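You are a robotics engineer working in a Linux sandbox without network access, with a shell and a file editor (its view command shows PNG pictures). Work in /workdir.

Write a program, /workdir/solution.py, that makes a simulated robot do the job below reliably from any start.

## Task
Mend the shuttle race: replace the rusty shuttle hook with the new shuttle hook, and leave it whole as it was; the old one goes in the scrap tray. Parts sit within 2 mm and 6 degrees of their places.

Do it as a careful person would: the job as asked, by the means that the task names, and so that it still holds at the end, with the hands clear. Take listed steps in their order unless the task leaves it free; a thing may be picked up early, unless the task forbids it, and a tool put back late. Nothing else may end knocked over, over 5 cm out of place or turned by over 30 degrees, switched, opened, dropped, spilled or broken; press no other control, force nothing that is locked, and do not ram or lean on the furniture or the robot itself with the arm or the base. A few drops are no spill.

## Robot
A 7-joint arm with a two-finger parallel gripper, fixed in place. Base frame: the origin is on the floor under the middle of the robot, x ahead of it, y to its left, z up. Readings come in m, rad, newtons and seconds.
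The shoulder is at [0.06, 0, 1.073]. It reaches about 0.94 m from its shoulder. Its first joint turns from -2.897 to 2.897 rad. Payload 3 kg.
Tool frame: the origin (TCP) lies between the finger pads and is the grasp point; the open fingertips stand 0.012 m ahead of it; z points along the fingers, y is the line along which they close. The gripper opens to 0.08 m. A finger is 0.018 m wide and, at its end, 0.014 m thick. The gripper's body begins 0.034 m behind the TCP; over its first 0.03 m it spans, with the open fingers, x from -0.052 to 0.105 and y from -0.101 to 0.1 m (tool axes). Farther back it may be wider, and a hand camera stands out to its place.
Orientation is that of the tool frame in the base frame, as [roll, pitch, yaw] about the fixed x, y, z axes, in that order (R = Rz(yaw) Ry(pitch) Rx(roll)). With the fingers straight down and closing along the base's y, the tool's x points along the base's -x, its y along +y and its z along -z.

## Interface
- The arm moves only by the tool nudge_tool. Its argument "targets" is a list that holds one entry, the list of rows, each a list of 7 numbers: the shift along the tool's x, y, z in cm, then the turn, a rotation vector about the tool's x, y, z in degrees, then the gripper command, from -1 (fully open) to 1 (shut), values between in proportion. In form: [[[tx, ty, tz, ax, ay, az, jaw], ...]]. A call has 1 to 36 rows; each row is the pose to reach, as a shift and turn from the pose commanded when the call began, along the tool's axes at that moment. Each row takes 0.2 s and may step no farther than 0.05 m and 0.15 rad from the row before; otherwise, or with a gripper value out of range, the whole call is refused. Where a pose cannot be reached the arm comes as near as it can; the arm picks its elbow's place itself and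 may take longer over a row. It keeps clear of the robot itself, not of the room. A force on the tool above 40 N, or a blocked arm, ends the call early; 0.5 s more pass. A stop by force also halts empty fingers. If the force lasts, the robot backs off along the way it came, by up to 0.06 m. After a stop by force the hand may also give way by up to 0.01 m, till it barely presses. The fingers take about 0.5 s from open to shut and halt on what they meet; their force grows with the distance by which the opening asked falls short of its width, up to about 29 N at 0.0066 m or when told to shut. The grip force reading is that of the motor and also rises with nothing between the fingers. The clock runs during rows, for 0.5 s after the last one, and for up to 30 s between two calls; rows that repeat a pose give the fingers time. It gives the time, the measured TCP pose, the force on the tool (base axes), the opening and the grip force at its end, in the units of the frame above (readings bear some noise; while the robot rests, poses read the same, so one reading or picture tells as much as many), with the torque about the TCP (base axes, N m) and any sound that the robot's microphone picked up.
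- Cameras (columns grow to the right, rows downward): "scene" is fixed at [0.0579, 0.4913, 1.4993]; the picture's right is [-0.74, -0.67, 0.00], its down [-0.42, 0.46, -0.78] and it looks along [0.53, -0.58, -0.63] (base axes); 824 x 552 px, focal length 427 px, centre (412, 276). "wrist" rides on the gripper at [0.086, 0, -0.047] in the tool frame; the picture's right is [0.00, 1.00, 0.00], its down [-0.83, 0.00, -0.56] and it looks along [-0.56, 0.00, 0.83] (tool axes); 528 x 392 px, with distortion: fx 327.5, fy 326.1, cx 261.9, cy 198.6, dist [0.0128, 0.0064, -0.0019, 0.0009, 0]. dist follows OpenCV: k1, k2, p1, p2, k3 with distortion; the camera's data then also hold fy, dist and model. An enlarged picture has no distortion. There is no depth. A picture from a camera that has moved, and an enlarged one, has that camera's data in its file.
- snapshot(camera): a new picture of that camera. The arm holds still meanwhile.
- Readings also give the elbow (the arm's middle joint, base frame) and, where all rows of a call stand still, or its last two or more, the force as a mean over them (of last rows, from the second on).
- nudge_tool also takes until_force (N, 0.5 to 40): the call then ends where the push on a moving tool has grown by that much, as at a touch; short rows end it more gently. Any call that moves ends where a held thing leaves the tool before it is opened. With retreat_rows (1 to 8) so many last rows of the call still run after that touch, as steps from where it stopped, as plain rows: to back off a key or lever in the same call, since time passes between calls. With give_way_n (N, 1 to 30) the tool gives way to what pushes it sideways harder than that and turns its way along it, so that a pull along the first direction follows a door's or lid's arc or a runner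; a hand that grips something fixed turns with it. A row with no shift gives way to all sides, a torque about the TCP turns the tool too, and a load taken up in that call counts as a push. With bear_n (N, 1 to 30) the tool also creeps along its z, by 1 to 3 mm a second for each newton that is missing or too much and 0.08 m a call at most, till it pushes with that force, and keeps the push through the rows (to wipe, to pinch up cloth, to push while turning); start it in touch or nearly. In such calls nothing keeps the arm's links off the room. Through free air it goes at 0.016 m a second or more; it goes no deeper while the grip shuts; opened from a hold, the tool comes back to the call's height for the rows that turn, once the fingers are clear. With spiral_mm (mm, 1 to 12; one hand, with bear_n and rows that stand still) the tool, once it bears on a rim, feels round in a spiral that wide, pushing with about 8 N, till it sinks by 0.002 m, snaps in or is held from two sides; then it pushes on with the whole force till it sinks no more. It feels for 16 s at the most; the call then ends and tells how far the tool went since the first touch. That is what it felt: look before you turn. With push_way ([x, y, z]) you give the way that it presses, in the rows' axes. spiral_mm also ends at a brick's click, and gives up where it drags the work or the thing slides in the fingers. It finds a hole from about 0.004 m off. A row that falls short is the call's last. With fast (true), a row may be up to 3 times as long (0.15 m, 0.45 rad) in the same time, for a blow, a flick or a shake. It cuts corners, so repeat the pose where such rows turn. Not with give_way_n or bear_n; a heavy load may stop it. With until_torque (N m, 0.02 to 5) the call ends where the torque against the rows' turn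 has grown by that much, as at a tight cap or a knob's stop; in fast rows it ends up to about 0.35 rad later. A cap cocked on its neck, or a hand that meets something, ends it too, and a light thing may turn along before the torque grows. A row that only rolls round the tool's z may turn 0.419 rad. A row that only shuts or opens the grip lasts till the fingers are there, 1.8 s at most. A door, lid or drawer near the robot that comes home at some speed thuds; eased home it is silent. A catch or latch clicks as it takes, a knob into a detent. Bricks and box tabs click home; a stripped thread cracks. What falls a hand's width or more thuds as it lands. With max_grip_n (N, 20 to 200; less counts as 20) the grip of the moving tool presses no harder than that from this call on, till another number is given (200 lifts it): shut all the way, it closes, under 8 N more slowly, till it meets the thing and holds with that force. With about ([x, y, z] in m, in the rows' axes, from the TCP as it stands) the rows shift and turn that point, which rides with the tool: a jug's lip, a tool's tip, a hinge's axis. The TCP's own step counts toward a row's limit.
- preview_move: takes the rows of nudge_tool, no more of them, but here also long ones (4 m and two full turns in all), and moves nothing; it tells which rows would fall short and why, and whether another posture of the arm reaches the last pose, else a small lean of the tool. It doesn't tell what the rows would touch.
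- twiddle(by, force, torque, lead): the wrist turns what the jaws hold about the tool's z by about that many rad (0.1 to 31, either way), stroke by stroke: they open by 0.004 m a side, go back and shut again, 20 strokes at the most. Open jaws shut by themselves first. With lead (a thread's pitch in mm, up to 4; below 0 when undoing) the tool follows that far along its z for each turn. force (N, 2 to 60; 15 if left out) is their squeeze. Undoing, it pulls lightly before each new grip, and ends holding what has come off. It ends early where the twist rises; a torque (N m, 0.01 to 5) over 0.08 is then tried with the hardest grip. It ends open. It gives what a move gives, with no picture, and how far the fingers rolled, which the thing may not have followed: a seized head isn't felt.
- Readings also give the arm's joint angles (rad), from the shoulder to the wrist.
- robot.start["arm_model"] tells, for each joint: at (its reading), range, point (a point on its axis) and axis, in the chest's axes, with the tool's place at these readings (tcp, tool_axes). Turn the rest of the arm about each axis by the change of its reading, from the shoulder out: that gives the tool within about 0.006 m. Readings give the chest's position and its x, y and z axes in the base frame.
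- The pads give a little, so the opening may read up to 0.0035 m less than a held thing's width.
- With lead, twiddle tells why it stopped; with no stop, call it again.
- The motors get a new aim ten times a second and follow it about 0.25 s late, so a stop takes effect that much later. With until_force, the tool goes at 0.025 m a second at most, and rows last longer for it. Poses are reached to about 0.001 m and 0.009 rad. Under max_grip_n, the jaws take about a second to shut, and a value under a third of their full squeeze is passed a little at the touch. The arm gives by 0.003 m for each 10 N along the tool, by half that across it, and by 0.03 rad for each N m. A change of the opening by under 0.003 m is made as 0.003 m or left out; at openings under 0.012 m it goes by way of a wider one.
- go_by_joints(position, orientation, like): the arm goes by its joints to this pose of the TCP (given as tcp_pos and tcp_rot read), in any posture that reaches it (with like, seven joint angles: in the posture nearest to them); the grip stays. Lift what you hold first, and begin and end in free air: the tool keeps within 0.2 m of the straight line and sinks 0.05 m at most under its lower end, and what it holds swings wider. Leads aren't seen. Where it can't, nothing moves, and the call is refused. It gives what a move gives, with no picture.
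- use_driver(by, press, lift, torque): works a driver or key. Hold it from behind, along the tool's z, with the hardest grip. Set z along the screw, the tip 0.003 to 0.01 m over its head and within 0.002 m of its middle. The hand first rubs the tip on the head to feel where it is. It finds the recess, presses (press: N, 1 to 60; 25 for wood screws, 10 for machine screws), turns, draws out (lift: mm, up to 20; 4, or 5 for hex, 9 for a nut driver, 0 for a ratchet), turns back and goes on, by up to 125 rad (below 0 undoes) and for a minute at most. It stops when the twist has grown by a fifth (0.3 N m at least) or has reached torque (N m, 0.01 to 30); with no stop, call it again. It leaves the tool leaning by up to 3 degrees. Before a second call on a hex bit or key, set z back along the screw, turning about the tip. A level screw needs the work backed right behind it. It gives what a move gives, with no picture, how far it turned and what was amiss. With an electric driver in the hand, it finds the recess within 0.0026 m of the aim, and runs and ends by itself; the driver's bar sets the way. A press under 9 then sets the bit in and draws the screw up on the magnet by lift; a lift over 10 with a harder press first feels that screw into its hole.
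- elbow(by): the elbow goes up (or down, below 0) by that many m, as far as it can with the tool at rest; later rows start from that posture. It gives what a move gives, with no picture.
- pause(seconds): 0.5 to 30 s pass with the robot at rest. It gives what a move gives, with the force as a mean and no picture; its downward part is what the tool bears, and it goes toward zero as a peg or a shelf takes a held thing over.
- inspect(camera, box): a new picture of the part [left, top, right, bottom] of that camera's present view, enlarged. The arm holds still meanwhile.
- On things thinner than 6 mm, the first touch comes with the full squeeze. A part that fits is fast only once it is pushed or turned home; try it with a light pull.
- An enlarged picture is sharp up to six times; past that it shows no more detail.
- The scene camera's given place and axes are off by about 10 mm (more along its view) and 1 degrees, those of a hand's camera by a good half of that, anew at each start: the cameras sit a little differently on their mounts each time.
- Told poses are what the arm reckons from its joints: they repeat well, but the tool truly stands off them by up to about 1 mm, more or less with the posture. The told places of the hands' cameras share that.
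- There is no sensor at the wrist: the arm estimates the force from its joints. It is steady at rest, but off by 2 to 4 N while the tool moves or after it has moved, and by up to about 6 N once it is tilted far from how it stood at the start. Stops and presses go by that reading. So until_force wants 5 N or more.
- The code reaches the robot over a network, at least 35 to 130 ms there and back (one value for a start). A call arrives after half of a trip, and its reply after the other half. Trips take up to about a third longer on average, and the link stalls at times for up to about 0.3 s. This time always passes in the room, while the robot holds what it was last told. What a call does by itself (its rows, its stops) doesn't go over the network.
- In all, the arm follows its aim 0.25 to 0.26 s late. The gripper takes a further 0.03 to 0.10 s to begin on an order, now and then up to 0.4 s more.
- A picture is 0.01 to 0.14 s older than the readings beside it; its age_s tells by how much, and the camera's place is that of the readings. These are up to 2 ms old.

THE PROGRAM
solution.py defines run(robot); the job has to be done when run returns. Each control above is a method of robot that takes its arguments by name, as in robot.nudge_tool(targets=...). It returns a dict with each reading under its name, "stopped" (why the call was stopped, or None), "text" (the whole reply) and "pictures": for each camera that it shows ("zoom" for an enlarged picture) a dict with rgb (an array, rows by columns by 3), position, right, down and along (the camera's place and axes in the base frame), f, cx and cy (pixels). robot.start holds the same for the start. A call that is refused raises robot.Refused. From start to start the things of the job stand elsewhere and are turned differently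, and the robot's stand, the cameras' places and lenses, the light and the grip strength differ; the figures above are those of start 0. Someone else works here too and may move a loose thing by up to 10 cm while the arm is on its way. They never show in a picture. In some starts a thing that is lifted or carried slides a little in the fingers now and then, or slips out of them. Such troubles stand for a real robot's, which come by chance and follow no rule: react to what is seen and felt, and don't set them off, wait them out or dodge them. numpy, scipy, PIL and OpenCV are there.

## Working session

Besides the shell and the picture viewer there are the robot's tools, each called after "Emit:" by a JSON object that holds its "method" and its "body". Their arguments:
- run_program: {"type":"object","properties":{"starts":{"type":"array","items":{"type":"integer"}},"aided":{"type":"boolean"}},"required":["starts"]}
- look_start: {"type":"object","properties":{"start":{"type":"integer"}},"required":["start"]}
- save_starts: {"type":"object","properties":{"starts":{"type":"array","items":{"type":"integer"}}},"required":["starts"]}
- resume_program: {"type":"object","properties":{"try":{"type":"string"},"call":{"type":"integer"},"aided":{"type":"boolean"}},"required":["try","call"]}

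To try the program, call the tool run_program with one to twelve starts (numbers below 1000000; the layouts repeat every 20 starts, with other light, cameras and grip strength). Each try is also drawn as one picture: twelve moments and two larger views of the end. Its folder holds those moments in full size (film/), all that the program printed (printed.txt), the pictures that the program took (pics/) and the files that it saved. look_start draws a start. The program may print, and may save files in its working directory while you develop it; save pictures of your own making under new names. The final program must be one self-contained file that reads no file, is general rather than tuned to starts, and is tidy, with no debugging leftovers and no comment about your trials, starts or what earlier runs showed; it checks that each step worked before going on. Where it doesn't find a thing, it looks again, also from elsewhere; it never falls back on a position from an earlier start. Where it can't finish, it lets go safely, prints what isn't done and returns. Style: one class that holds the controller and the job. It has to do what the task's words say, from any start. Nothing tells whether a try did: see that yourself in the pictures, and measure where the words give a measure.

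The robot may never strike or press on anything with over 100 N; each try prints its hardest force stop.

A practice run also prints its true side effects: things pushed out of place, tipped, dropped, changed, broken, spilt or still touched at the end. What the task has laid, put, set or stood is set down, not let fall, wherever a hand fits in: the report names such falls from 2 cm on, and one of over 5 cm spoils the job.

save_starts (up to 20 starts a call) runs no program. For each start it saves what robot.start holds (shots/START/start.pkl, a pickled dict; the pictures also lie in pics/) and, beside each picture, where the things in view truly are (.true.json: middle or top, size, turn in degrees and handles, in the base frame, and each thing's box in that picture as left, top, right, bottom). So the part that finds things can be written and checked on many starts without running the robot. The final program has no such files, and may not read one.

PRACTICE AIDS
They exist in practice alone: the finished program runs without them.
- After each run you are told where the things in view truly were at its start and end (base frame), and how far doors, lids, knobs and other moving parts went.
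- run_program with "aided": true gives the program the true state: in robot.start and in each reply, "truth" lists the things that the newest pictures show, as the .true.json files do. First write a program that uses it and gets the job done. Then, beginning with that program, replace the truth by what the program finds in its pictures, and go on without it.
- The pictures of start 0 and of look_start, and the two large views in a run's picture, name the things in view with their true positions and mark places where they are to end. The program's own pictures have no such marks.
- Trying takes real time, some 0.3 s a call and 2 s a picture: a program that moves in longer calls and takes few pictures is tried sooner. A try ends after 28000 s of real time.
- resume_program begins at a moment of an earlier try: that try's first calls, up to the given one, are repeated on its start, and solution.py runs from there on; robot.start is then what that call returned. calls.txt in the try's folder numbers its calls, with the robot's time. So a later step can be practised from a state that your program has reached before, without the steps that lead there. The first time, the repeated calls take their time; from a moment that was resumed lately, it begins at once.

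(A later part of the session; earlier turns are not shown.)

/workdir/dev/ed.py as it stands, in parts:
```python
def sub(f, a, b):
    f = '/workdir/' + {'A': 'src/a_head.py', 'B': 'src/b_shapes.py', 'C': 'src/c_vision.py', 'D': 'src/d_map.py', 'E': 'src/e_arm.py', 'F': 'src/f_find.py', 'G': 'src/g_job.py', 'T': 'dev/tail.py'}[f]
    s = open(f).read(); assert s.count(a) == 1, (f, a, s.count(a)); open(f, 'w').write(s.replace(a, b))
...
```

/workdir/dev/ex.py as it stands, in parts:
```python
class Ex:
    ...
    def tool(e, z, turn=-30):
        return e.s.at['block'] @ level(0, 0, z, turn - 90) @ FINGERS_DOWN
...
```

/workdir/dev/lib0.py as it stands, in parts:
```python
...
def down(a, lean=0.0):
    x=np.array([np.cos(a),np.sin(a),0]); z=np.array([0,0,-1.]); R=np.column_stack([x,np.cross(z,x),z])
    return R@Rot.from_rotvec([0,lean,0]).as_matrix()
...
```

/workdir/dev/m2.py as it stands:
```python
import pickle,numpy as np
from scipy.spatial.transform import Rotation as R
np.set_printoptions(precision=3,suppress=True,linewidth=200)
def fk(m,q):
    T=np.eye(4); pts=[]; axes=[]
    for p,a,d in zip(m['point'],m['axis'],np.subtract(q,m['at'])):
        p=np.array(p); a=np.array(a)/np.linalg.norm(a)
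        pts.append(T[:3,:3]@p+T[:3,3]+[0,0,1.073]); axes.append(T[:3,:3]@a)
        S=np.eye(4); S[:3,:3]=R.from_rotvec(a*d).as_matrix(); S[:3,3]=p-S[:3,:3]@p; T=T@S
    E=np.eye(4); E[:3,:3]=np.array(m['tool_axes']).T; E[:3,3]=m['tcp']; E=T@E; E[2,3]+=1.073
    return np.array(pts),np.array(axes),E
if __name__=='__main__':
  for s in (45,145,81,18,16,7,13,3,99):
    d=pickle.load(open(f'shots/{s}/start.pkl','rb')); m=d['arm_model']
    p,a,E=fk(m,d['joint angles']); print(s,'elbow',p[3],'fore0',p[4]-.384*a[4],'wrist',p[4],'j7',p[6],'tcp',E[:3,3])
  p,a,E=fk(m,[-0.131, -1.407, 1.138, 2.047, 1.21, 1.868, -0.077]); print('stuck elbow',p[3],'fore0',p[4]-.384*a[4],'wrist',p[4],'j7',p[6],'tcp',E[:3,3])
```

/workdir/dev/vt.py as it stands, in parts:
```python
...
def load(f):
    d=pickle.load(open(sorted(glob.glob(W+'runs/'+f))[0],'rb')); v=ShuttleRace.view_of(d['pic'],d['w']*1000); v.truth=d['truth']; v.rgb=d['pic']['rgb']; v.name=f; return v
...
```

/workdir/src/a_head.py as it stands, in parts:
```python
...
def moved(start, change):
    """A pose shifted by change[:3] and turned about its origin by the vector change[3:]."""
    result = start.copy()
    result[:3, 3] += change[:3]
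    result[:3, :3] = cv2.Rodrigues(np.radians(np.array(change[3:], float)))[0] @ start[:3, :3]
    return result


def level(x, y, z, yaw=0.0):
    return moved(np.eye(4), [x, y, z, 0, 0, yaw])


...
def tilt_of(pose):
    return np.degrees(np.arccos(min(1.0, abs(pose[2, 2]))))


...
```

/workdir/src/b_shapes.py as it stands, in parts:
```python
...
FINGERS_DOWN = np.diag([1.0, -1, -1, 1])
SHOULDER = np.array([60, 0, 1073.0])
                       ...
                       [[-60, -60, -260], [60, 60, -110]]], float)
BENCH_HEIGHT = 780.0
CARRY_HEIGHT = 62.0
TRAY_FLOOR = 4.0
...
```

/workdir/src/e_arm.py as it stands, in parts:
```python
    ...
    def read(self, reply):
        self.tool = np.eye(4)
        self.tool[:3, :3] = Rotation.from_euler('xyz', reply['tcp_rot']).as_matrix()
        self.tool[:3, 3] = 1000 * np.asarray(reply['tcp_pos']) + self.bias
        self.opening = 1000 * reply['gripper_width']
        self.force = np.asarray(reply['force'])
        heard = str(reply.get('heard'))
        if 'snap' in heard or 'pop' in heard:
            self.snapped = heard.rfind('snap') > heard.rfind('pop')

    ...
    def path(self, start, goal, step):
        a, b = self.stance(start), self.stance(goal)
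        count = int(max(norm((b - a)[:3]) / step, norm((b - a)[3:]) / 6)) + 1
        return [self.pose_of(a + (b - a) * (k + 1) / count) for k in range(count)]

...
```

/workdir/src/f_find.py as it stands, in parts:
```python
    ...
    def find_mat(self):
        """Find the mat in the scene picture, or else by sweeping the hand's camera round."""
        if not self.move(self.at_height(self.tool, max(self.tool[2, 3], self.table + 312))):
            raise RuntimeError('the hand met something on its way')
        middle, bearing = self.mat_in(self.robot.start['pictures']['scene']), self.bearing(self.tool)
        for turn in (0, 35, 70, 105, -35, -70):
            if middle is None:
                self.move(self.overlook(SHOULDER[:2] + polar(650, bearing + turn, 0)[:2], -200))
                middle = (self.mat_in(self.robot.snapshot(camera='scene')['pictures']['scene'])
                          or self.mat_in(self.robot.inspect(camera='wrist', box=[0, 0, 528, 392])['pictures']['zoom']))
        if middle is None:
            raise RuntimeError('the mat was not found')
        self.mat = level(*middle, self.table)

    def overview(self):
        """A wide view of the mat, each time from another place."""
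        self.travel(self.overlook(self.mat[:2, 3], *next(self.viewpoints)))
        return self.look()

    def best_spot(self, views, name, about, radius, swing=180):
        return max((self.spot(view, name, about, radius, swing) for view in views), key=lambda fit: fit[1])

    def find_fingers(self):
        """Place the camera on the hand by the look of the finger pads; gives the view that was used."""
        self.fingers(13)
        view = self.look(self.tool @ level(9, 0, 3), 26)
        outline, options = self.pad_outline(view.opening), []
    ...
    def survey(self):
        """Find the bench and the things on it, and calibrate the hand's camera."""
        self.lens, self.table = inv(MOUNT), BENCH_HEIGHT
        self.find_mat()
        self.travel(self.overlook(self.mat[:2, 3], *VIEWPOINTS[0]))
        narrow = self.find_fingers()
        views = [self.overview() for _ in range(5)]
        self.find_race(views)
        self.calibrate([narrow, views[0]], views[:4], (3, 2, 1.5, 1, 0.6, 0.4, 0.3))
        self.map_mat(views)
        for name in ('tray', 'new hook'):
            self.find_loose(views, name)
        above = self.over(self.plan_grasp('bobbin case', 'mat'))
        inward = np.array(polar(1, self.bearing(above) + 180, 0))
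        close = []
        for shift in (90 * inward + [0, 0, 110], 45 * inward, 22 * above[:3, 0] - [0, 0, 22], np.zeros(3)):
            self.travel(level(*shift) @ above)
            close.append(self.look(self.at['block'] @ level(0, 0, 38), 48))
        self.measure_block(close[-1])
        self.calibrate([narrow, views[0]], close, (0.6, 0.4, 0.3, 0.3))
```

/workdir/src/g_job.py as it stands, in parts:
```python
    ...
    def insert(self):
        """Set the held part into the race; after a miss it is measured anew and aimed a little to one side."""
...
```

Emit:
{"method": "run_program", "body": {"starts": [45,145,81,18]}}

```text
start 45: the program ran to its end; ended at 9 s after 3 calls; force stops 0; side effects: none; picture: runs/038_start45/film.png
truly, at the start (base frame, m): race block middle [0.105, 0.801, 0.804], turned 96.0 degrees; new shuttle hook middle [0.064, 0.67, 0.784], turned 61.0 degrees; race ring middle [0.105, 0.801, 0.816], turned 96.0 degrees; bobbin case middle [0.092, 0.8, 0.823], turned 96.0 degrees; rusty shuttle hook middle [0.1, 0.801, 0.82], turned 96.0 degrees; race scrap top [0.101, 0.567, 0.781], turned -170.0 degrees; lid middle [-0.22, 0.565, 0.844], turned -90.0 degrees; small jar middle [-0.22, 0.565, 0.811], turned -90.0 degrees; thread spool middle [-0.104, 0.568, 0.809], turned -9.0 degrees; thread spool middle [-0.104, 0.616, 0.809], turned -171.0 degrees; button middle [-0.23, 0.638, 0.777], turned -40.0 degrees; button middle [-0.194, 0.637, 0.777], turned -87.0 degrees; thread spool middle [-0.056, 0.616, 0.809], turned -88.0 degrees
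truly, at the end (base frame, m): race block middle [0.105, 0.801, 0.804], turned 96.0 degrees; new shuttle hook middle [0.064, 0.67, 0.784], turned 61.0 degrees; race ring middle [0.105, 0.801, 0.816], turned 96.0 degrees; bobbin case middle [0.092, 0.8, 0.823], turned 96.0 degrees; rusty shuttle hook middle [0.1, 0.801, 0.82], turned 96.0 degrees; race scrap top [0.101, 0.567, 0.781], turned -170.0 degrees; scrap tray middle [0.101, 0.567, 0.787], turned -170.0 degrees; thread spool middle [-0.056, 0.616, 0.809], turned -88.0 degrees; thread spool middle [-0.056, 0.664, 0.809], turned -136.0 degrees; thread spool middle [-0.056, 0.712, 0.809], turned 18.0 degrees; thread spool middle [-0.104, 0.616, 0.809], turned -171.0 degrees; thread spool middle [-0.104, 0.568, 0.809], turned -9.0 degrees; thread spool middle [-0.104, 0.664, 0.809], turned -127.0 degrees; spool rack middle [-0.08, 0.64, 0.798], turned -90.0 degrees; thread spool middle [-0.104, 0.712, 0.809], turned 135.0 degrees; tailor's chalk middle [-0.069, 0.83, 0.778], turned -70.0 degrees
JOINTS 4.6 [-0.1748, 0.2449, 1.8132] [2.272, -0.485, 0.026, 1.251, 0.054, 0.803, -0.024] None
JOINTS 6.8 [0.0977, 0.3378, 1.8125] [1.428, -0.485, 0.012, 1.251, 0.028, 0.805, -0.014] None
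JOINTS 8.6 [0.1273, 0.6029, 1.0916] [1.407, 0.162, 0.058, 1.806, -0.01, 1.173, 0.005] None

start 145: the program ran to its end; ended at 7 s after 3 calls; force stops 0; side effects: none; picture: runs/038_start145/film.png
truly, at the start (base frame, m): race block middle [0.105, 0.801, 0.804], turned 96.0 degrees; new shuttle hook middle [0.064, 0.67, 0.784], turned 61.0 degrees; race ring middle [0.105, 0.801, 0.816], turned 96.0 degrees; bobbin case middle [0.092, 0.8, 0.823], turned 96.0 degrees; rusty shuttle hook middle [0.1, 0.801, 0.82], turned 96.0 degrees; race scrap top [0.101, 0.567, 0.781], turned -170.0 degrees; lid middle [-0.22, 0.565, 0.844], turned -90.0 degrees; small jar middle [-0.22, 0.565, 0.811], turned -90.0 degrees; thread spool middle [-0.104, 0.568, 0.809], turned -9.0 degrees; thread spool middle [-0.104, 0.616, 0.809], turned -171.0 degrees; thread spool middle [-0.056, 0.616, 0.809], turned -88.0 degrees; thread spool middle [-0.104, 0.664, 0.809], turned -127.0 degrees; button middle [-0.194, 0.637, 0.777], turned -87.0 degrees; button middle [-0.23, 0.638, 0.777], turned -40.0 degrees; spool rack middle [-0.08, 0.64, 0.798], turned -90.0 degrees; thread spool middle [-0.056, 0.664, 0.809], turned -136.0 degrees
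truly, at the end (base frame, m): race block middle [0.105, 0.801, 0.804], turned 96.0 degrees; new shuttle hook middle [0.064, 0.67, 0.784], turned 61.0 degrees; race ring middle [0.105, 0.801, 0.816], turned 96.0 degrees; bobbin case middle [0.092, 0.8, 0.823], turned 96.0 degrees; rusty shuttle hook middle [0.1, 0.801, 0.82], turned 96.0 degrees; race scrap top [0.101, 0.567, 0.781], turned -170.0 degrees; scrap tray middle [0.101, 0.567, 0.787], turned -170.0 degrees; thread spool middle [-0.056, 0.616, 0.809], turned -88.0 degrees; thread spool middle [-0.056, 0.664, 0.809], turned -136.0 degrees; thread spool middle [-0.056, 0.712, 0.809], turned 18.0 degrees; thread spool middle [-0.104, 0.616, 0.809], turned -171.0 degrees; thread spool middle [-0.104, 0.664, 0.809], turned -127.0 degrees; thread spool middle [-0.104, 0.568, 0.809], turned -9.0 degrees; spool rack middle [-0.08, 0.64, 0.798], turned -90.0 degrees; thread spool middle [-0.104, 0.712, 0.809], turned 135.0 degrees; tailor's chalk middle [-0.069, 0.83, 0.778], turned -70.0 degrees
JOINTS 2.1 [-0.3122, 0.2749, 1.5858] [1.297, -0.84, 0.731, 1.709, -0.047, 0.874, 1.749] the arm was blocked (arm near the robot's body); the commanded pose is now the measured one
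JOINTS 5.2 [0.0884, 0.3385, 1.8131] [1.464, -0.483, 0.009, 1.25, 0.03, 0.806, -0.021] None
JOINTS 7.1 [0.1122, 0.6252, 1.092] [1.447, 0.227, 0.044, 1.717, -0.005, 1.196, 0.003] None

start 81: the program ran to its end; ended at 8 s after 3 calls; force stops 0; side effects: none; picture: runs/038_start81/film.png
truly, at the start (base frame, m): race block middle [0.093, 0.782, 0.804], turned 59.0 degrees; new shuttle hook middle [0.093, 0.669, 0.784], turned 36.0 degrees; race ring middle [0.093, 0.782, 0.816], turned 59.0 degrees; bobbin case middle [0.082, 0.788, 0.823], turned 59.0 degrees; rusty shuttle hook middle [0.089, 0.784, 0.82], turned 59.0 degrees; race scrap top [0.06, 0.583, 0.781], turned 90.0 degrees; lid middle [-0.22, 0.565, 0.844], turned -90.0 degrees; small jar middle [-0.22, 0.565, 0.811], turned -90.0 degrees; thread spool middle [-0.104, 0.568, 0.809], turned -9.0 degrees; thread spool middle [-0.104, 0.616, 0.809], turned -171.0 degrees; thread spool middle [-0.056, 0.616, 0.809], turned -88.0 degrees; button middle [-0.23, 0.638, 0.777], turned -40.0 degrees; button middle [-0.194, 0.637, 0.777], turned -87.0 degrees; thread spool middle [-0.104, 0.664, 0.809], turned -127.0 degrees; spool rack middle [-0.08, 0.64, 0.798], turned -90.0 degrees
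truly, at the end (base frame, m): race block middle [0.093, 0.782, 0.804], turned 59.0 degrees; new shuttle hook middle [0.093, 0.669, 0.784], turned 36.0 degrees; race ring middle [0.093, 0.782, 0.816], turned 59.0 degrees; bobbin case middle [0.082, 0.788, 0.823], turned 59.0 degrees; rusty shuttle hook middle [0.089, 0.784, 0.82], turned 59.0 degrees; race scrap top [0.06, 0.583, 0.781], turned 90.0 degrees; scrap tray middle [0.06, 0.583, 0.787], turned 90.0 degrees; thread spool middle [-0.056, 0.616, 0.809], turned -88.0 degrees; thread spool middle [-0.056, 0.664, 0.809], turned -136.0 degrees; thread spool middle [-0.056, 0.712, 0.809], turned 18.0 degrees; thread spool middle [-0.104, 0.616, 0.809], turned -171.0 degrees; thread spool middle [-0.104, 0.664, 0.809], turned -127.0 degrees; thread spool middle [-0.104, 0.568, 0.809], turned -9.0 degrees; thread spool middle [-0.104, 0.712, 0.809], turned 135.0 degrees; spool rack middle [-0.08, 0.64, 0.798], turned -90.0 degrees; tailor's chalk middle [-0.069, 0.83, 0.778], turned -70.0 degrees
JOINTS 3.9 [-0.1561, 0.2622, 1.8131] [2.203, -0.482, 0.023, 1.244, 0.052, 0.812, -0.028] None
JOINTS 5.9 [0.0787, 0.339, 1.813] [1.482, -0.483, 0.014, 1.248, 0.035, 0.808, -0.019] None
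JOINTS 7.9 [0.094, 0.6348, 1.0919] [1.471, 0.253, 0.052, 1.681, -0.016, 1.204, 0.014] None

start 18: the program ran to its end; ended at 9 s after 4 calls; force stops 0; side effects: none; picture: runs/038_start18/film.png
truly, at the start (base frame, m): race block middle [0.216, 0.69, 0.804], turned 61.0 degrees; new shuttle hook middle [0.276, 0.562, 0.784], turned 93.0 degrees; race ring middle [0.216, 0.69, 0.816], turned 61.0 degrees; bobbin case middle [0.205, 0.696, 0.823], turned 61.0 degrees; rusty shuttle hook middle [0.212, 0.692, 0.82], turned 61.0 degrees; race scrap top [0.16, 0.533, 0.781], turned 90.0 degrees; lid middle [-0.12, 0.515, 0.844], turned -90.0 degrees; small jar middle [-0.12, 0.515, 0.811], turned -90.0 degrees; thread spool middle [-0.004, 0.518, 0.809], turned -9.0 degrees; thread spool middle [-0.004, 0.566, 0.809], turned -171.0 degrees; button middle [-0.13, 0.588, 0.777], turned -40.0 degrees; button middle [-0.094, 0.587, 0.777], turned -87.0 degrees; thread spool middle [0.044, 0.566, 0.809], turned -88.0 degrees; thread spool middle [-0.004, 0.614, 0.809], turned -127.0 degrees; button middle [-0.132, 0.625, 0.777], turned -67.0 degrees; button middle [-0.092, 0.621, 0.777], turned -76.0 degrees
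truly, at the end (base frame, m): race block middle [0.216, 0.69, 0.804], turned 61.0 degrees; new shuttle hook middle [0.276, 0.562, 0.784], turned 93.0 degrees; race ring middle [0.216, 0.69, 0.816], turned 61.0 degrees; bobbin case middle [0.205, 0.696, 0.823], turned 61.0 degrees; rusty shuttle hook middle [0.212, 0.692, 0.82], turned 61.0 degrees; race scrap top [0.16, 0.533, 0.781], turned 90.0 degrees; scrap tray middle [0.16, 0.533, 0.787], turned 90.0 degrees; thread spool middle [0.044, 0.566, 0.809], turned -88.0 degrees; thread spool middle [0.044, 0.614, 0.809], turned -136.0 degrees; thread spool middle [0.044, 0.662, 0.809], turned 18.0 degrees; thread spool middle [-0.004, 0.566, 0.809], turned -171.0 degrees; thread spool middle [-0.004, 0.614, 0.809], turned -127.0 degrees; thread spool middle [-0.004, 0.518, 0.809], turned -9.0 degrees; spool rack middle [0.02, 0.59, 0.798], turned -90.0 degrees; thread spool middle [-0.004, 0.662, 0.809], turned 135.0 degrees; tailor's chalk middle [0.031, 0.78, 0.778], turned -70.0 degrees
REFUSED it found no way there; nothing moved
JOINTS 5.5 [-0.1172, 0.2902, 1.8133] [1.888, -0.485, 0.091, 1.243, 0.209, 0.819, -0.101] None
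JOINTS 7.5 [0.1461, 0.329, 1.8131] [1.199, -0.483, 0.045, 1.248, 0.11, 0.808, -0.056] None
JOINTS 9.3 [0.2083, 0.5681, 1.0914] [1.26, 0.105, 0.059, 1.883, -0.007, 1.157, 0.005] None
```

```bash
cd /workdir && cat > dev/m4.py <<'E'
import pickle,numpy as np,sys
sys.path.insert(0,'dev')
from m2 import fk
def room(m,q):
    p,a,E=fk(m,q)
    f0=p[4]-.384*a[4]; side=a[5]
    t=np.linspace(0,1,15)[:,None]
    caps=[(p[1],p[2],.06),(p[3]-.06*a[3],p[3]+.06*a[3],.06),(f0,f0+.12*a[4],.06),(f0+.16*a[4]+.07*side,p[4]+.08*side,.035),(p[4]-.01*side,p[4]+.07*side,.05),(p[6]+.15*a[6]*-1,p[6]+.07*a[6],.05)]
    best=9
    for u,v,r in caps:
        P=u+t*(v-u)
        d=np.hypot(np.linalg.norm(P[:,:2]-[-.16,.172],axis=1),np.maximum(P[:,2]-1.45,0))-.024
        d2=np.linalg.norm((P-[-.16,.172,1.52])*[1,1,1],axis=1)-.085
        best=min(best,d.min()-r,d2.min()-r)
    return best
for s in (45,145,81,18,16,7):
    d=pickle.load(open(f'shots/{s}/start.pkl','rb')); m=d['arm_model']; q0=np.array(d['joint angles']); b0=np.arctan2(d['tcp_pos'][1],d['tcp_pos'][0]-.06)
    print(s,'start room %.3f'%room(m,q0))
    if s in (16,7): continue
    for sw in (0,15,25,35,45):
        q1=q0+[np.radians(sw),0,0,0,0,0,0]; b=min(b0+np.radians(sw),2.8)
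        q2=np.array([b,-.485,0,1.25,0,.8,0]); q3=np.array([1.45,-.485,0,1.25,0,.8,0]); q4=np.array([1.45,.2,0,1.75,0,1.19,0])
        out=[]
        for u,v in ((q0,q1),(q1,q2),(q2,q3),(q3,q4)):
            out.append(min(room(m,u+(v-u)*k) for k in np.linspace(0,1,25)))
        ext=np.array([np.vstack([fk(m,u+(v-u)*k)[0],fk(m,u+(v-u)*k)[2][:3,3]]) for u,v in ((q0,q1),(q1,q2),(q2,q3),(q3,q4)) for k in np.linspace(0,1,15)]).reshape(-1,3)
        print('   swing',sw,np.round(out,3),ext.min(0),ext.max(0))
E
python3 dev/m4.py
```

```text
45 start room 0.021
   swing 0 [ 0.021 -0.059  0.104  0.049] [-0.348 -0.208  1.073] [0.162 0.638 1.814]
   swing 15 [0.02  0.013 0.104 0.049] [-0.409 -0.222  1.073] [0.186 0.638 1.814]
   swing 25 [0.02  0.061 0.104 0.049] [-0.432 -0.23   1.073] [0.198 0.638 1.814]
   swing 35 [0.02  0.087 0.104 0.049] [-0.44  -0.233  1.073] [0.2   0.638 1.814]
   swing 45 [0.02  0.101 0.104 0.049] [-0.441 -0.233  1.073] [0.202 0.638 1.814]
145 start room 0.011
   swing 0 [ 0.011 -0.104  0.104  0.049] [-0.262 -0.177  1.073] [0.141 0.638 1.814]
   swing 15 [ 0.005 -0.074  0.104  0.049] [-0.348 -0.188  1.073] [0.17  0.638 1.814]
   swing 25 [ 0.005 -0.026  0.104  0.049] [-0.39  -0.193  1.073] [0.185 0.638 1.814]
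   swing 35 [0.005 0.022 0.104 0.049] [-0.419 -0.194  1.073] [0.197 0.638 1.814]
   swing 45 [0.005 0.053 0.104 0.049] [-0.432 -0.194  1.073] [0.199 0.638 1.814]
81 start room 0.021
   swing 0 [ 0.021 -0.095  0.104  0.049] [-0.318 -0.187  1.073] [0.154 0.638 1.814]
   swing 15 [ 0.012 -0.028  0.104  0.049] [-0.39  -0.199  1.073] [0.18  0.638 1.814]
   swing 25 [0.012 0.02  0.104 0.049] [-0.423 -0.205  1.073] [0.193 0.638 1.814]
   swing 35 [0.012 0.058 0.104 0.049] [-0.44  -0.206  1.073] [0.199 0.638 1.814]
   swing 45 [0.012 0.078 0.104 0.049] [-0.445 -0.206  1.073] [0.199 0.638 1.814]
18 start room -0.007
   swing 0 [-0.007 -0.096  0.104  0.049] [-0.243 -0.169  1.073] [0.137 0.638 1.814]
   swing 15 [-0.007 -0.091  0.104  0.049] [-0.333 -0.177  1.073] [0.167 0.638 1.814]
   swing 25 [-0.007 -0.046  0.104  0.049] [-0.379 -0.181  1.073] [0.183 0.638 1.814]
   swing 35 [-0.007  0.003  0.104  0.049] [-0.412 -0.181  1.073] [0.195 0.638 1.814]
   swing 45 [-0.007  0.038  0.104  0.049] [-0.428 -0.181  1.073] [0.199 0.638 1.814]
16 start room -0.007
7 start room -0.011
```

```bash
cd /workdir && cat > dev/m5.py <<'E'
import pickle,numpy as np,sys
sys.path.insert(0,'dev')
from m2 import fk
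exec(open('dev/m4.py').read().split('for s in (45')[0])
for s in (45,145,81,18):
    d=pickle.load(open(f'shots/{s}/start.pkl','rb')); m=d['arm_model']; q0=np.array(d['joint angles']); b0=np.arctan2(d['tcp_pos'][1],d['tcp_pos'][0]-.06)
    print(s,'start room %.3f'%room(m,q0))
    for name,q1 in (('nominal',np.array([2.8,.05,0,1.85,0,1.24,0])),('lean',np.array([2.3,-.2,.6,1.9,.15,1.3,0.3])),('lean2',np.array([2.0,-.4,1.0,1.9,.35,1.4,0.3]))):
        q2=np.array([2.8,-.485,0,1.25,0,.8,0])
        print('  ',name,fk(m,q1)[2][:3,3],np.round([room(m,q0+(q1-q0)*k) for k in np.linspace(0,1,11)],3), min(room(m,q1+(q2-q1)*k) for k in np.linspace(0,1,11)).round(3))
E
python3 dev/m5.py
```

```text
45 start room 0.021
   nominal [-0.483  0.193  1.132] [ 0.021  0.013  0.009  0.009  0.013  0.018  0.03   0.008 -0.01  -0.019 -0.012] -0.019
   lean [-0.466  0.09   1.219] [0.021 0.022 0.027 0.036 0.046 0.055 0.056 0.062 0.067 0.057 0.047] 0.033
   lean2 [-0.457 -0.028  1.221] [0.021 0.028 0.041 0.059 0.08  0.101 0.113 0.124 0.137 0.145 0.146] 0.086
145 start room 0.011
   nominal [-0.483  0.193  1.132] [ 0.011  0.014  0.017  0.014  0.008  0.008  0.006 -0.008 -0.02  -0.022 -0.012] -0.019
   lean [-0.465  0.09   1.219] [0.011 0.024 0.017 0.017 0.024 0.036 0.043 0.053 0.051 0.049 0.047] 0.033
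   lean2 [-0.456 -0.028  1.221] [0.011 0.023 0.02  0.028 0.045 0.068 0.083 0.1   0.12  0.136 0.146] 0.086
81 start room 0.021
   nominal [-0.483  0.193  1.132] [ 0.021  0.012  0.009  0.011  0.019  0.027  0.014 -0.002 -0.016 -0.02  -0.012] -0.019
   lean [-0.466  0.09   1.219] [0.021 0.017 0.018 0.025 0.036 0.049 0.056 0.063 0.058 0.052 0.047] 0.033
   lean2 [-0.457 -0.028  1.221] [0.021 0.02  0.028 0.043 0.063 0.086 0.103 0.116 0.131 0.14  0.146] 0.087
18 start room -0.007
   nominal [-0.483  0.193  1.132] [-0.007 -0.003  0.002  0.004  0.002  0.003  0.    -0.013 -0.022 -0.023 -0.012] -0.019
   lean [-0.466  0.09   1.219] [-0.007  0.009  0.02   0.018  0.023  0.034  0.041  0.048  0.047  0.047  0.047] 0.033
   lean2 [-0.457 -0.028  1.221] [-0.007  0.019  0.019  0.023  0.039  0.061  0.075  0.094  0.116  0.134  0.146] 0.086
```

```bash
cd /workdir/dev && cat ed.py && python3 - <<'E'
from ed import *
sub('B', """BENCH_HEIGHT = 780.0
""", """MAST = np.array([-160, 172.0])
# The way over the robot's camera mast: bearing, reach and height from the shoulder, lean of the hand, joint angles.
OVER_MAST = ((175, 520, 150, 0, (1.85, -0.4, 1.0, 1.9, 0.35, 1.4, 0.3)),
             (160, 340, 740, 80, (2.8, -0.5, 0, 1.2, 0, 1, 0)),
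             (80, 340, 740, 80, (1.4, -0.5, 0, 1.2, 0, 1, 0)),
             (80, 520, 60, 0, (1.4, 0, 0, 2, 0, 1.1, 0)))
BENCH_HEIGHT = 780.0
""")
sub('E', """        self.force = np.asarray(reply['force'])
""", """        self.force, self.elbow = np.asarray(reply['force']), 1000 * np.asarray(reply['elbow'])
""")
sub('E', """                raise RuntimeError('the hand met something on its way')

    def look(""", """                raise RuntimeError('the hand met something on its way')
        if norm((goal - self.tool)[:3, 3]) > 20:
            raise RuntimeError('the arm fell short of its goal')

    def behind_mast(self):
        forearm, mast = self.tool[:2, 3] - self.elbow[:2], MAST - self.elbow[:2]
        return self.tool[0, 3] < SHOULDER[0] and np.linalg.det([forearm, mast]) < 80 * norm(forearm)

    def pass_mast(self):
        \"\"\"Bring the arm from behind the robot's camera mast to its front: away from it, over its top and down.\"\"\"
        for bearing, reach, height, lean, joints in OVER_MAST:
            hand = moved(level(reach, 0, height, 180) @ FINGERS_DOWN, [0, 0, 0, 0, -lean, 0])
            pose = level(*SHOULDER, bearing) @ hand
            try:
                self.read(self.robot.go_by_joints(
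                    position=(pose[:3, 3] / 1000).tolist(), like=list(joints),
                    orientation=Rotation.from_matrix(pose[:3, :3]).as_euler('xyz').tolist()))
            except self.robot.Refused:
                continue
        if self.behind_mast() or tilt_of(self.tool) > 5:
            raise RuntimeError('the arm did not get past the mast')

    def look(""")
sub('F', """        self.find_mat()
""", """        if self.behind_mast() or tilt_of(self.tool) > 5:
            self.pass_mast()
        self.find_mat()
""")
E
cd .. && grep -v nudge runs/034_start41/log.txt | cut -c1-170 | sed -n 1,45p | grep -v "new hook"
```

```text
def sub(f, a, b):
    f = '/workdir/' + {'A': 'src/a_head.py', 'B': 'src/b_shapes.py', 'C': 'src/c_vision.py', 'D': 'src/d_map.py', 'E': 'src/e_arm.py', 'F': 'src/f_find.py', 'G': 'src/g_job.py', 'T': 'dev/tail.py'}[f]
    s = open(f).read(); assert s.count(a) == 1, (f, a, s.count(a)); open(f, 'w').write(s.replace(a, b))
def between(f, a, b, new):
    f = '/workdir/' + {'A': 'src/a_head.py', 'B': 'src/b_shapes.py', 'C': 'src/c_vision.py', 'D': 'src/d_map.py', 'E': 'src/e_arm.py', 'F': 'src/f_find.py', 'G': 'src/g_job.py', 'T': 'dev/tail.py'}[f]
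    s = open(f).read(); assert s.count(a) == 1, (f, a, s.count(a)); i = s.index(a); j = s.index(b, i + 1) if b else len(s); open(f, 'w').write(s[:i] + new + s[j:])
  4   6.0   look [111.1 570.5 1091.6 y-95.1 t0.1]
  7   8.5   look [111.0 570.7 1092.9 y-95.1 t0.1]
  9   9.6   look [136.9 528.5 1091.5 y-95.1 t0.2]
 11  10.7   look [76.6 533.0 1091.4 y-95.1 t0.4]
 13  12.2   look [115.5 621.2 1091.7 y-95.1 t0.3]
 15  14.1   look [103.3 481.4 1092.1 y-95.1 t0.2]
 15  14.1  spot 7 race ring 220 [93.3 783.5 814.1 y-0.0 t0.0] m 0.62  TRUE [93.0 782.0 811.0 y59.0 t0]
 15  14.1  spot 7 race ring 220 [91.7 810.0 799.0 y-0.0 t0.0] m 0.43  TRUE [93.0 782.0 811.0 y59.0 t0]
 15  14.1  spot 7 race ring 220 [93.9 769.7 829.0 y0.0 t0.0] m 0.63  TRUE [93.0 782.0 811.0 y59.0 t0]
 15  14.1  spot 7 bobbin case 10 [94.4 767.9 833.0 y57.7 t0.0] m 0.84  TRUE [92.5 781.7 815.0 y59.0 t0]
 15  14.1  spot 7 block 10 [95.0 771.6 795.0 y59.8 t0.0] m 0.47  TRUE [93.0 782.0 777.0 y59.0 t0]
 15  14.1  spot 7 block 10 [94.7 771.7 794.9 y60.1 t0.0] m 0.47 rel [-0.0 0.3 -0.0 y0.3 t0.0] TRUE [93.0 782.0 777.0 y59.0 t0]
 15  14.1  spot 9 block 10 [95.8 769.2 794.9 y59.7 t0.0] m 0.47 rel [-1.7 -2.0 -0.1 y-0.1 t0.0] TRUE [93.0 782.0 777.0 y59.0 t0]
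 15  14.1  spot 11 block 10 [91.8 769.6 794.9 y60.9 t0.0] m 0.49 rel [-3.3 1.7 -0.0 y1.1 t0.0] TRUE [93.0 782.0 777.0 y59.0 t0]
 15  14.1  spot 13 block 10 [95.6 773.7 795.0 y59.2 t0.0] m 0.48 rel [2.1 0.6 -0.0 y-0.6 t0.0] TRUE [93.0 782.0 777.0 y59.0 t0]
 15  14.1  CAL [-7.98 -7.33 13.02] [ 0.22 -0.06 -0.13] f -0.02 [93.8 780.5 780.4 y59.1 t0.0] TRUE [93.0 782.0 777.0 y59.0 t0]
 15  14.1  spot 7 tray 240 [60.7 581.1 780.4 y-90.2 t0.0] m 0.75  TRUE [60.0 583.0 777.0 y90.0 t0]
 15  14.1  spot 9 tray 240 [60.8 580.0 780.4 y89.9 t0.0] m 0.62  TRUE [60.0 583.0 777.0 y90.0 t0]
 17  22.8   look [89.5 690.5 992.8 y-42.5 t0.4]
 19  24.3   look [92.4 735.7 882.6 y-43.1 t0.1]
 21  25.4   look [109.7 765.1 860.2 y-43.1 t0.1]
 23  26.5   look [93.7 780.7 882.2 y-42.7 t0.2]
 23  26.5  spot 23 block 20 [96.5 781.2 780.2 y59.1 t0.0] m 0.44 rel [2.0 -2.0 -0.1 y0.0 t0.0] TRUE [93.0 782.0 777.0 y59.0 t0]
 23  26.5 PRINT Setback: the race block is not where it was.
 27  33.3   look [110.7 570.5 1092.4 y-95.2 t0.5]
 30  36.4   look [177.2 650.7 1092.6 y-95.1 t0.3]
 32  38.5   look [35.1 511.7 1091.2 y-95.2 t0.5]
 34  40.4   look [58.2 660.9 1091.9 y-94.8 t0.3]
 36  42.5   look [174.6 499.4 1092.2 y-95.3 t0.2]
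 38  44.0   look [109.9 571.1 1091.4 y-94.8 t0.2]
 38  44.0  spot 30 race ring 220 [93.7 783.1 814.0 y0.0 t0.0] m 0.71 rel [2.2 1.4 33.7 y-59.1 t0.0] TRUE [93.0 782.0 811.0 y59.0 t0]
 38  44.0  spot 30 race ring 220 [89.0 795.0 799.1 y0.0 t0.0] m 0.45 rel [10.0 11.6 18.7 y-59.1 t0.0] TRUE [93.0 782.0 811.0 y59.0 t0]
 38  44.0  spot 30 race ring 220 [97.1 773.0 828.9 y0.0 t0.0] m 0.53 rel [-4.7 -6.8 48.5 y-59.1 t0.0] TRUE [93.0 782.0 811.0 y59.0 t0]
 38  44.0  spot 30 bobbin case 10 [94.0 782.5 818.1 y58.3 t0.0] m 0.78 rel [1.8 0.9 37.7 y-0.8 t0.0] TRUE [92.5 781.7 815.0 y59.0 t0]
 38  44.0  spot 30 block 10 [94.1 783.2 780.1 y59.1 t0.0] m 0.67 rel [2.4 1.1 -0.3 y0.0 t0.0] TRUE [93.0 782.0 777.0 y59.0 t0]
```

```bash
cd /workdir && for d in runs/03[234]*; do echo -n "$(basename $d) "; grep CAL $d/log.txt | sed 's/.*CAL//; s/TRUE.*//' | cut -c1-50 | tr '\n' '|'; echo; done; cat dev/show.py
```

```text
032_start0  [ 2.1  -0.25 -3.13] [ 0.65 -0.08  0.06] f -0.07 [| [ 2.16 -0.2  -2.99] [ 0.57 -0.11  0.08] f -0.12 [| [ 3.16 -2.05 -3.21] [ 0.19  0.87 -0.33] f 0.67 [7|
032_start15  [-0.29 -0.06 10.71] [ 0.7   0.09 -0.23] f 0.06 [8| [-0.26 -0.23 11.15] [ 0.47 -0.03 -0.65] f -0.40 [|
032_start2  [-4.99  5.11  6.88] [ 0.3  -0.44  0.03] f 0.00 [2| [-4.58  5.06  7.49] [-0.19 -0.48 -0.1 ] f 0.08 [2|
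032_start4  [ 3.84 -1.29  9.15] [0.15 0.2  0.32] f 0.01 [164.| [ 3.94 -1.98  9.28] [0.03 0.64 0.28] f 0.12 [165.|
032_start6  [-7.9  -2.83 10.19] [ 0.47 -0.09  0.5 ] f -0.03 [| [-7.69 -2.74 10.17] [ 0.34 -0.2   0.42] f 0.30 [6|
032_start8  [-4.65 -2.12  5.88] [-0.13  0.33 -0.21] f 0.03 [5| [-4.51 -1.58  5.97] [-0.24 -0.06 -0.21] f 0.12 [5|
033_start29  [-0.87 -0.71  0.02] [ 0.39 -0.44 -0.08] f 0.00 [1| [-0.63 -0.58  0.25] [ 0.16 -0.53 -0.09] f 0.09 [1|
033_start30  [0.84 5.37 2.98] [0.27 0.54 0.13] f 0.00 [117.7 7| [0.88 5.46 2.99] [0.24 0.49 0.15] f 0.06 [119.0 7|
033_start32  [ 0.79 -2.24 -4.73] [-0.12 -0.12 -0.1 ] f 0.01 [2| [ 0.96 -2.75 -4.51] [-0.29  0.17 -0.18] f 0.06 [2|
033_start33  [ 3.16  0.41 -4.27] [ 0.42 -0.05  0.13] f 0.01 [1| [ 3.13  0.22 -4.46] [0.5  0.02 0.04] f 0.09 [159.|
033_start34  [ 0.13 -3.17 -9.71] [ 0.15  0.22 -0.69] f 0.00 [1| [ 0.36 -3.39 -9.39] [-0.08  0.32 -0.78] f 0.02 [1|
033_start36  [-0.86 -2.26 -7.3 ] [-0.01  0.18 -0.25] f 0.00 [1| [-0.55 -2.55 -6.87] [-0.32  0.34 -0.3 ] f 0.03 [1|
033_start37  [-5.33 -1.82  4.27] [0.5  0.15 0.47] f 0.01 [82.7| [-5.31 -1.99  4.26] [0.49 0.24 0.44] f 0.06 [82.9|
033_start38  [ 5.08  0.59 -8.09] [ 0.43  0.27 -0.05] f -0.00 [| [ 5.27  0.38 -7.8 ] [ 0.24  0.36 -0.13] f 0.00 [2|
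033_start39  [-5.66 -2.73  7.25] [ 0.5   0.09 -1.11] f -0.00 [| [-5.36 -2.7   7.71] [ 0.13  0.06 -1.13] f 0.06 [5|
034_start40  [-2.12 -3.53 -2.86] [ 0.46 -0.66 -0.48] f 0.00 [7| [-1.73 -3.81 -2.4 ] [ 0.06 -0.39 -0.27] f 0.07 [7|
034_start41  [-7.98 -7.33 13.02] [ 0.22 -0.06 -0.13] f -0.02 [| [-8.27 -7.26 12.57] [ 0.59 -0.13 -0.14] f -0.00 [| [-8.32 -7.45 12.45] [ 0.68  0.01 -0.17] f -0.01 [|
034_start42  [ 2.21 -2.19 -0.53] [ 0.9  -0.02 -0.16] f 0.00 [2| [ 2.7  -2.25  0.1 ] [ 0.39 -0.01 -0.22] f 0.09 [2|
034_start43  [-0.64  0.31 -1.33] [ 0.16 -0.45  0.13] f -0.00 [| [-0.61  0.07 -1.25] [ 0.11 -0.32  0.08] f -0.02 [|
034_start45  [-1.12  4.75 -2.92] [ 0.19 -0.23 -0.02] f 0.00 [1| [-0.84  4.77 -2.93] [ 0.11 -0.23 -0.01] f -0.00 [| [-1.01  4.75 -2.9 ] [ 0.15 -0.23 -0.  ] f -0.00 [|
034_start47  [  4.39   5.75 -11.36] [-0.06  0.09  0.43] f 0.00| [  4.59   5.28 -11.19] [-0.2   0.34  0.38] f 0.05|
034_start48  [-2.09  2.02  9.68] [0.2  0.36 0.36] f 0.00 [594.| [-2.22  1.96  9.46] [0.39 0.35 0.27] f -0.02 [595|
034_start51  [-4.82 -0.6   5.08] [0.79 0.01 0.23] f 0.01 [118.| [-4.73 -0.77  5.16] [0.7  0.14 0.25] f 0.06 [119.|
034_start55  [-1.05  1.03  0.12] [0.9  0.22 0.2 ] f 0.00 [841.| [-0.95  1.08  0.26] [0.79 0.2  0.21] f 0.01 [842.|
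034_start64  [2.79 5.86 6.24] [-0.24 -0.25  0.23] f -0.00 [163| [2.86 5.96 6.33] [-0.3  -0.35  0.18] f 0.05 [164.|
034_start66  [3.4  1.8  2.19] [-0.09  0.01  0.46] f -0.00 [6.7| [3.34 1.82 2.02] [ 0.01 -0.04  0.38] f 0.05 [7.0 |
034_start69  [-0.75 -0.26  0.24] [ 0.71  0.58 -0.27] f 0.01 [1| [-0.7  -0.27  0.26] [ 0.67  0.57 -0.31] f 0.06 [1|
import sys,json; sys.path.insert(0,'/workdir/dev')
from vt import *
def views(run):
    run=sorted(glob.glob(W+'runs/'+run))[0]
    d=pickle.load(open(run+'/meta.pkl','rb')); fs=sorted(glob.glob(run+'/pics/*_zoom.json')); out={}
    for r,f in zip(d['meta'],fs[-len(d['meta']):]):
        out[r['n']]=(r,f)
    return d,out
def get(out,n):
    r,f=out[n]; p=json.load(open(f)); p['rgb']=np.array(Image.open(f[:-4]+'png').convert('RGB'))
    v=ShuttleRace.view_of(p,r['opening']); v.rgb=p['rgb']; v.truth=r['truth']; v.rec=r; v.n=n
    s=new(); s.lens=r['lens']; s.table=r['table']; s.held=r['held']; s.grip=r['grip']; s.at=dict(r['at']); s.seated=list(r['seated']); s.tool=v.tool; s.opening=r['opening']
    return s,v
if __name__=='__main__':
    d,out=views(sys.argv[1]); ims=[]
    for a in sys.argv[2:]:
        raw=a.endswith('r'); s,v=get(out,int(a.rstrip('r')))
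        ims.append(draw(s,v,[] if raw else [(p,THINGS[n].outline) for n,p,m in v.rec['fits'] if m>0.05],1.0,a+' '+' '.join('%.2f'%m for n,p,m in v.rec['fits'][:4])))
    grid(ims,2 if len(ims)>1 else 1)
```

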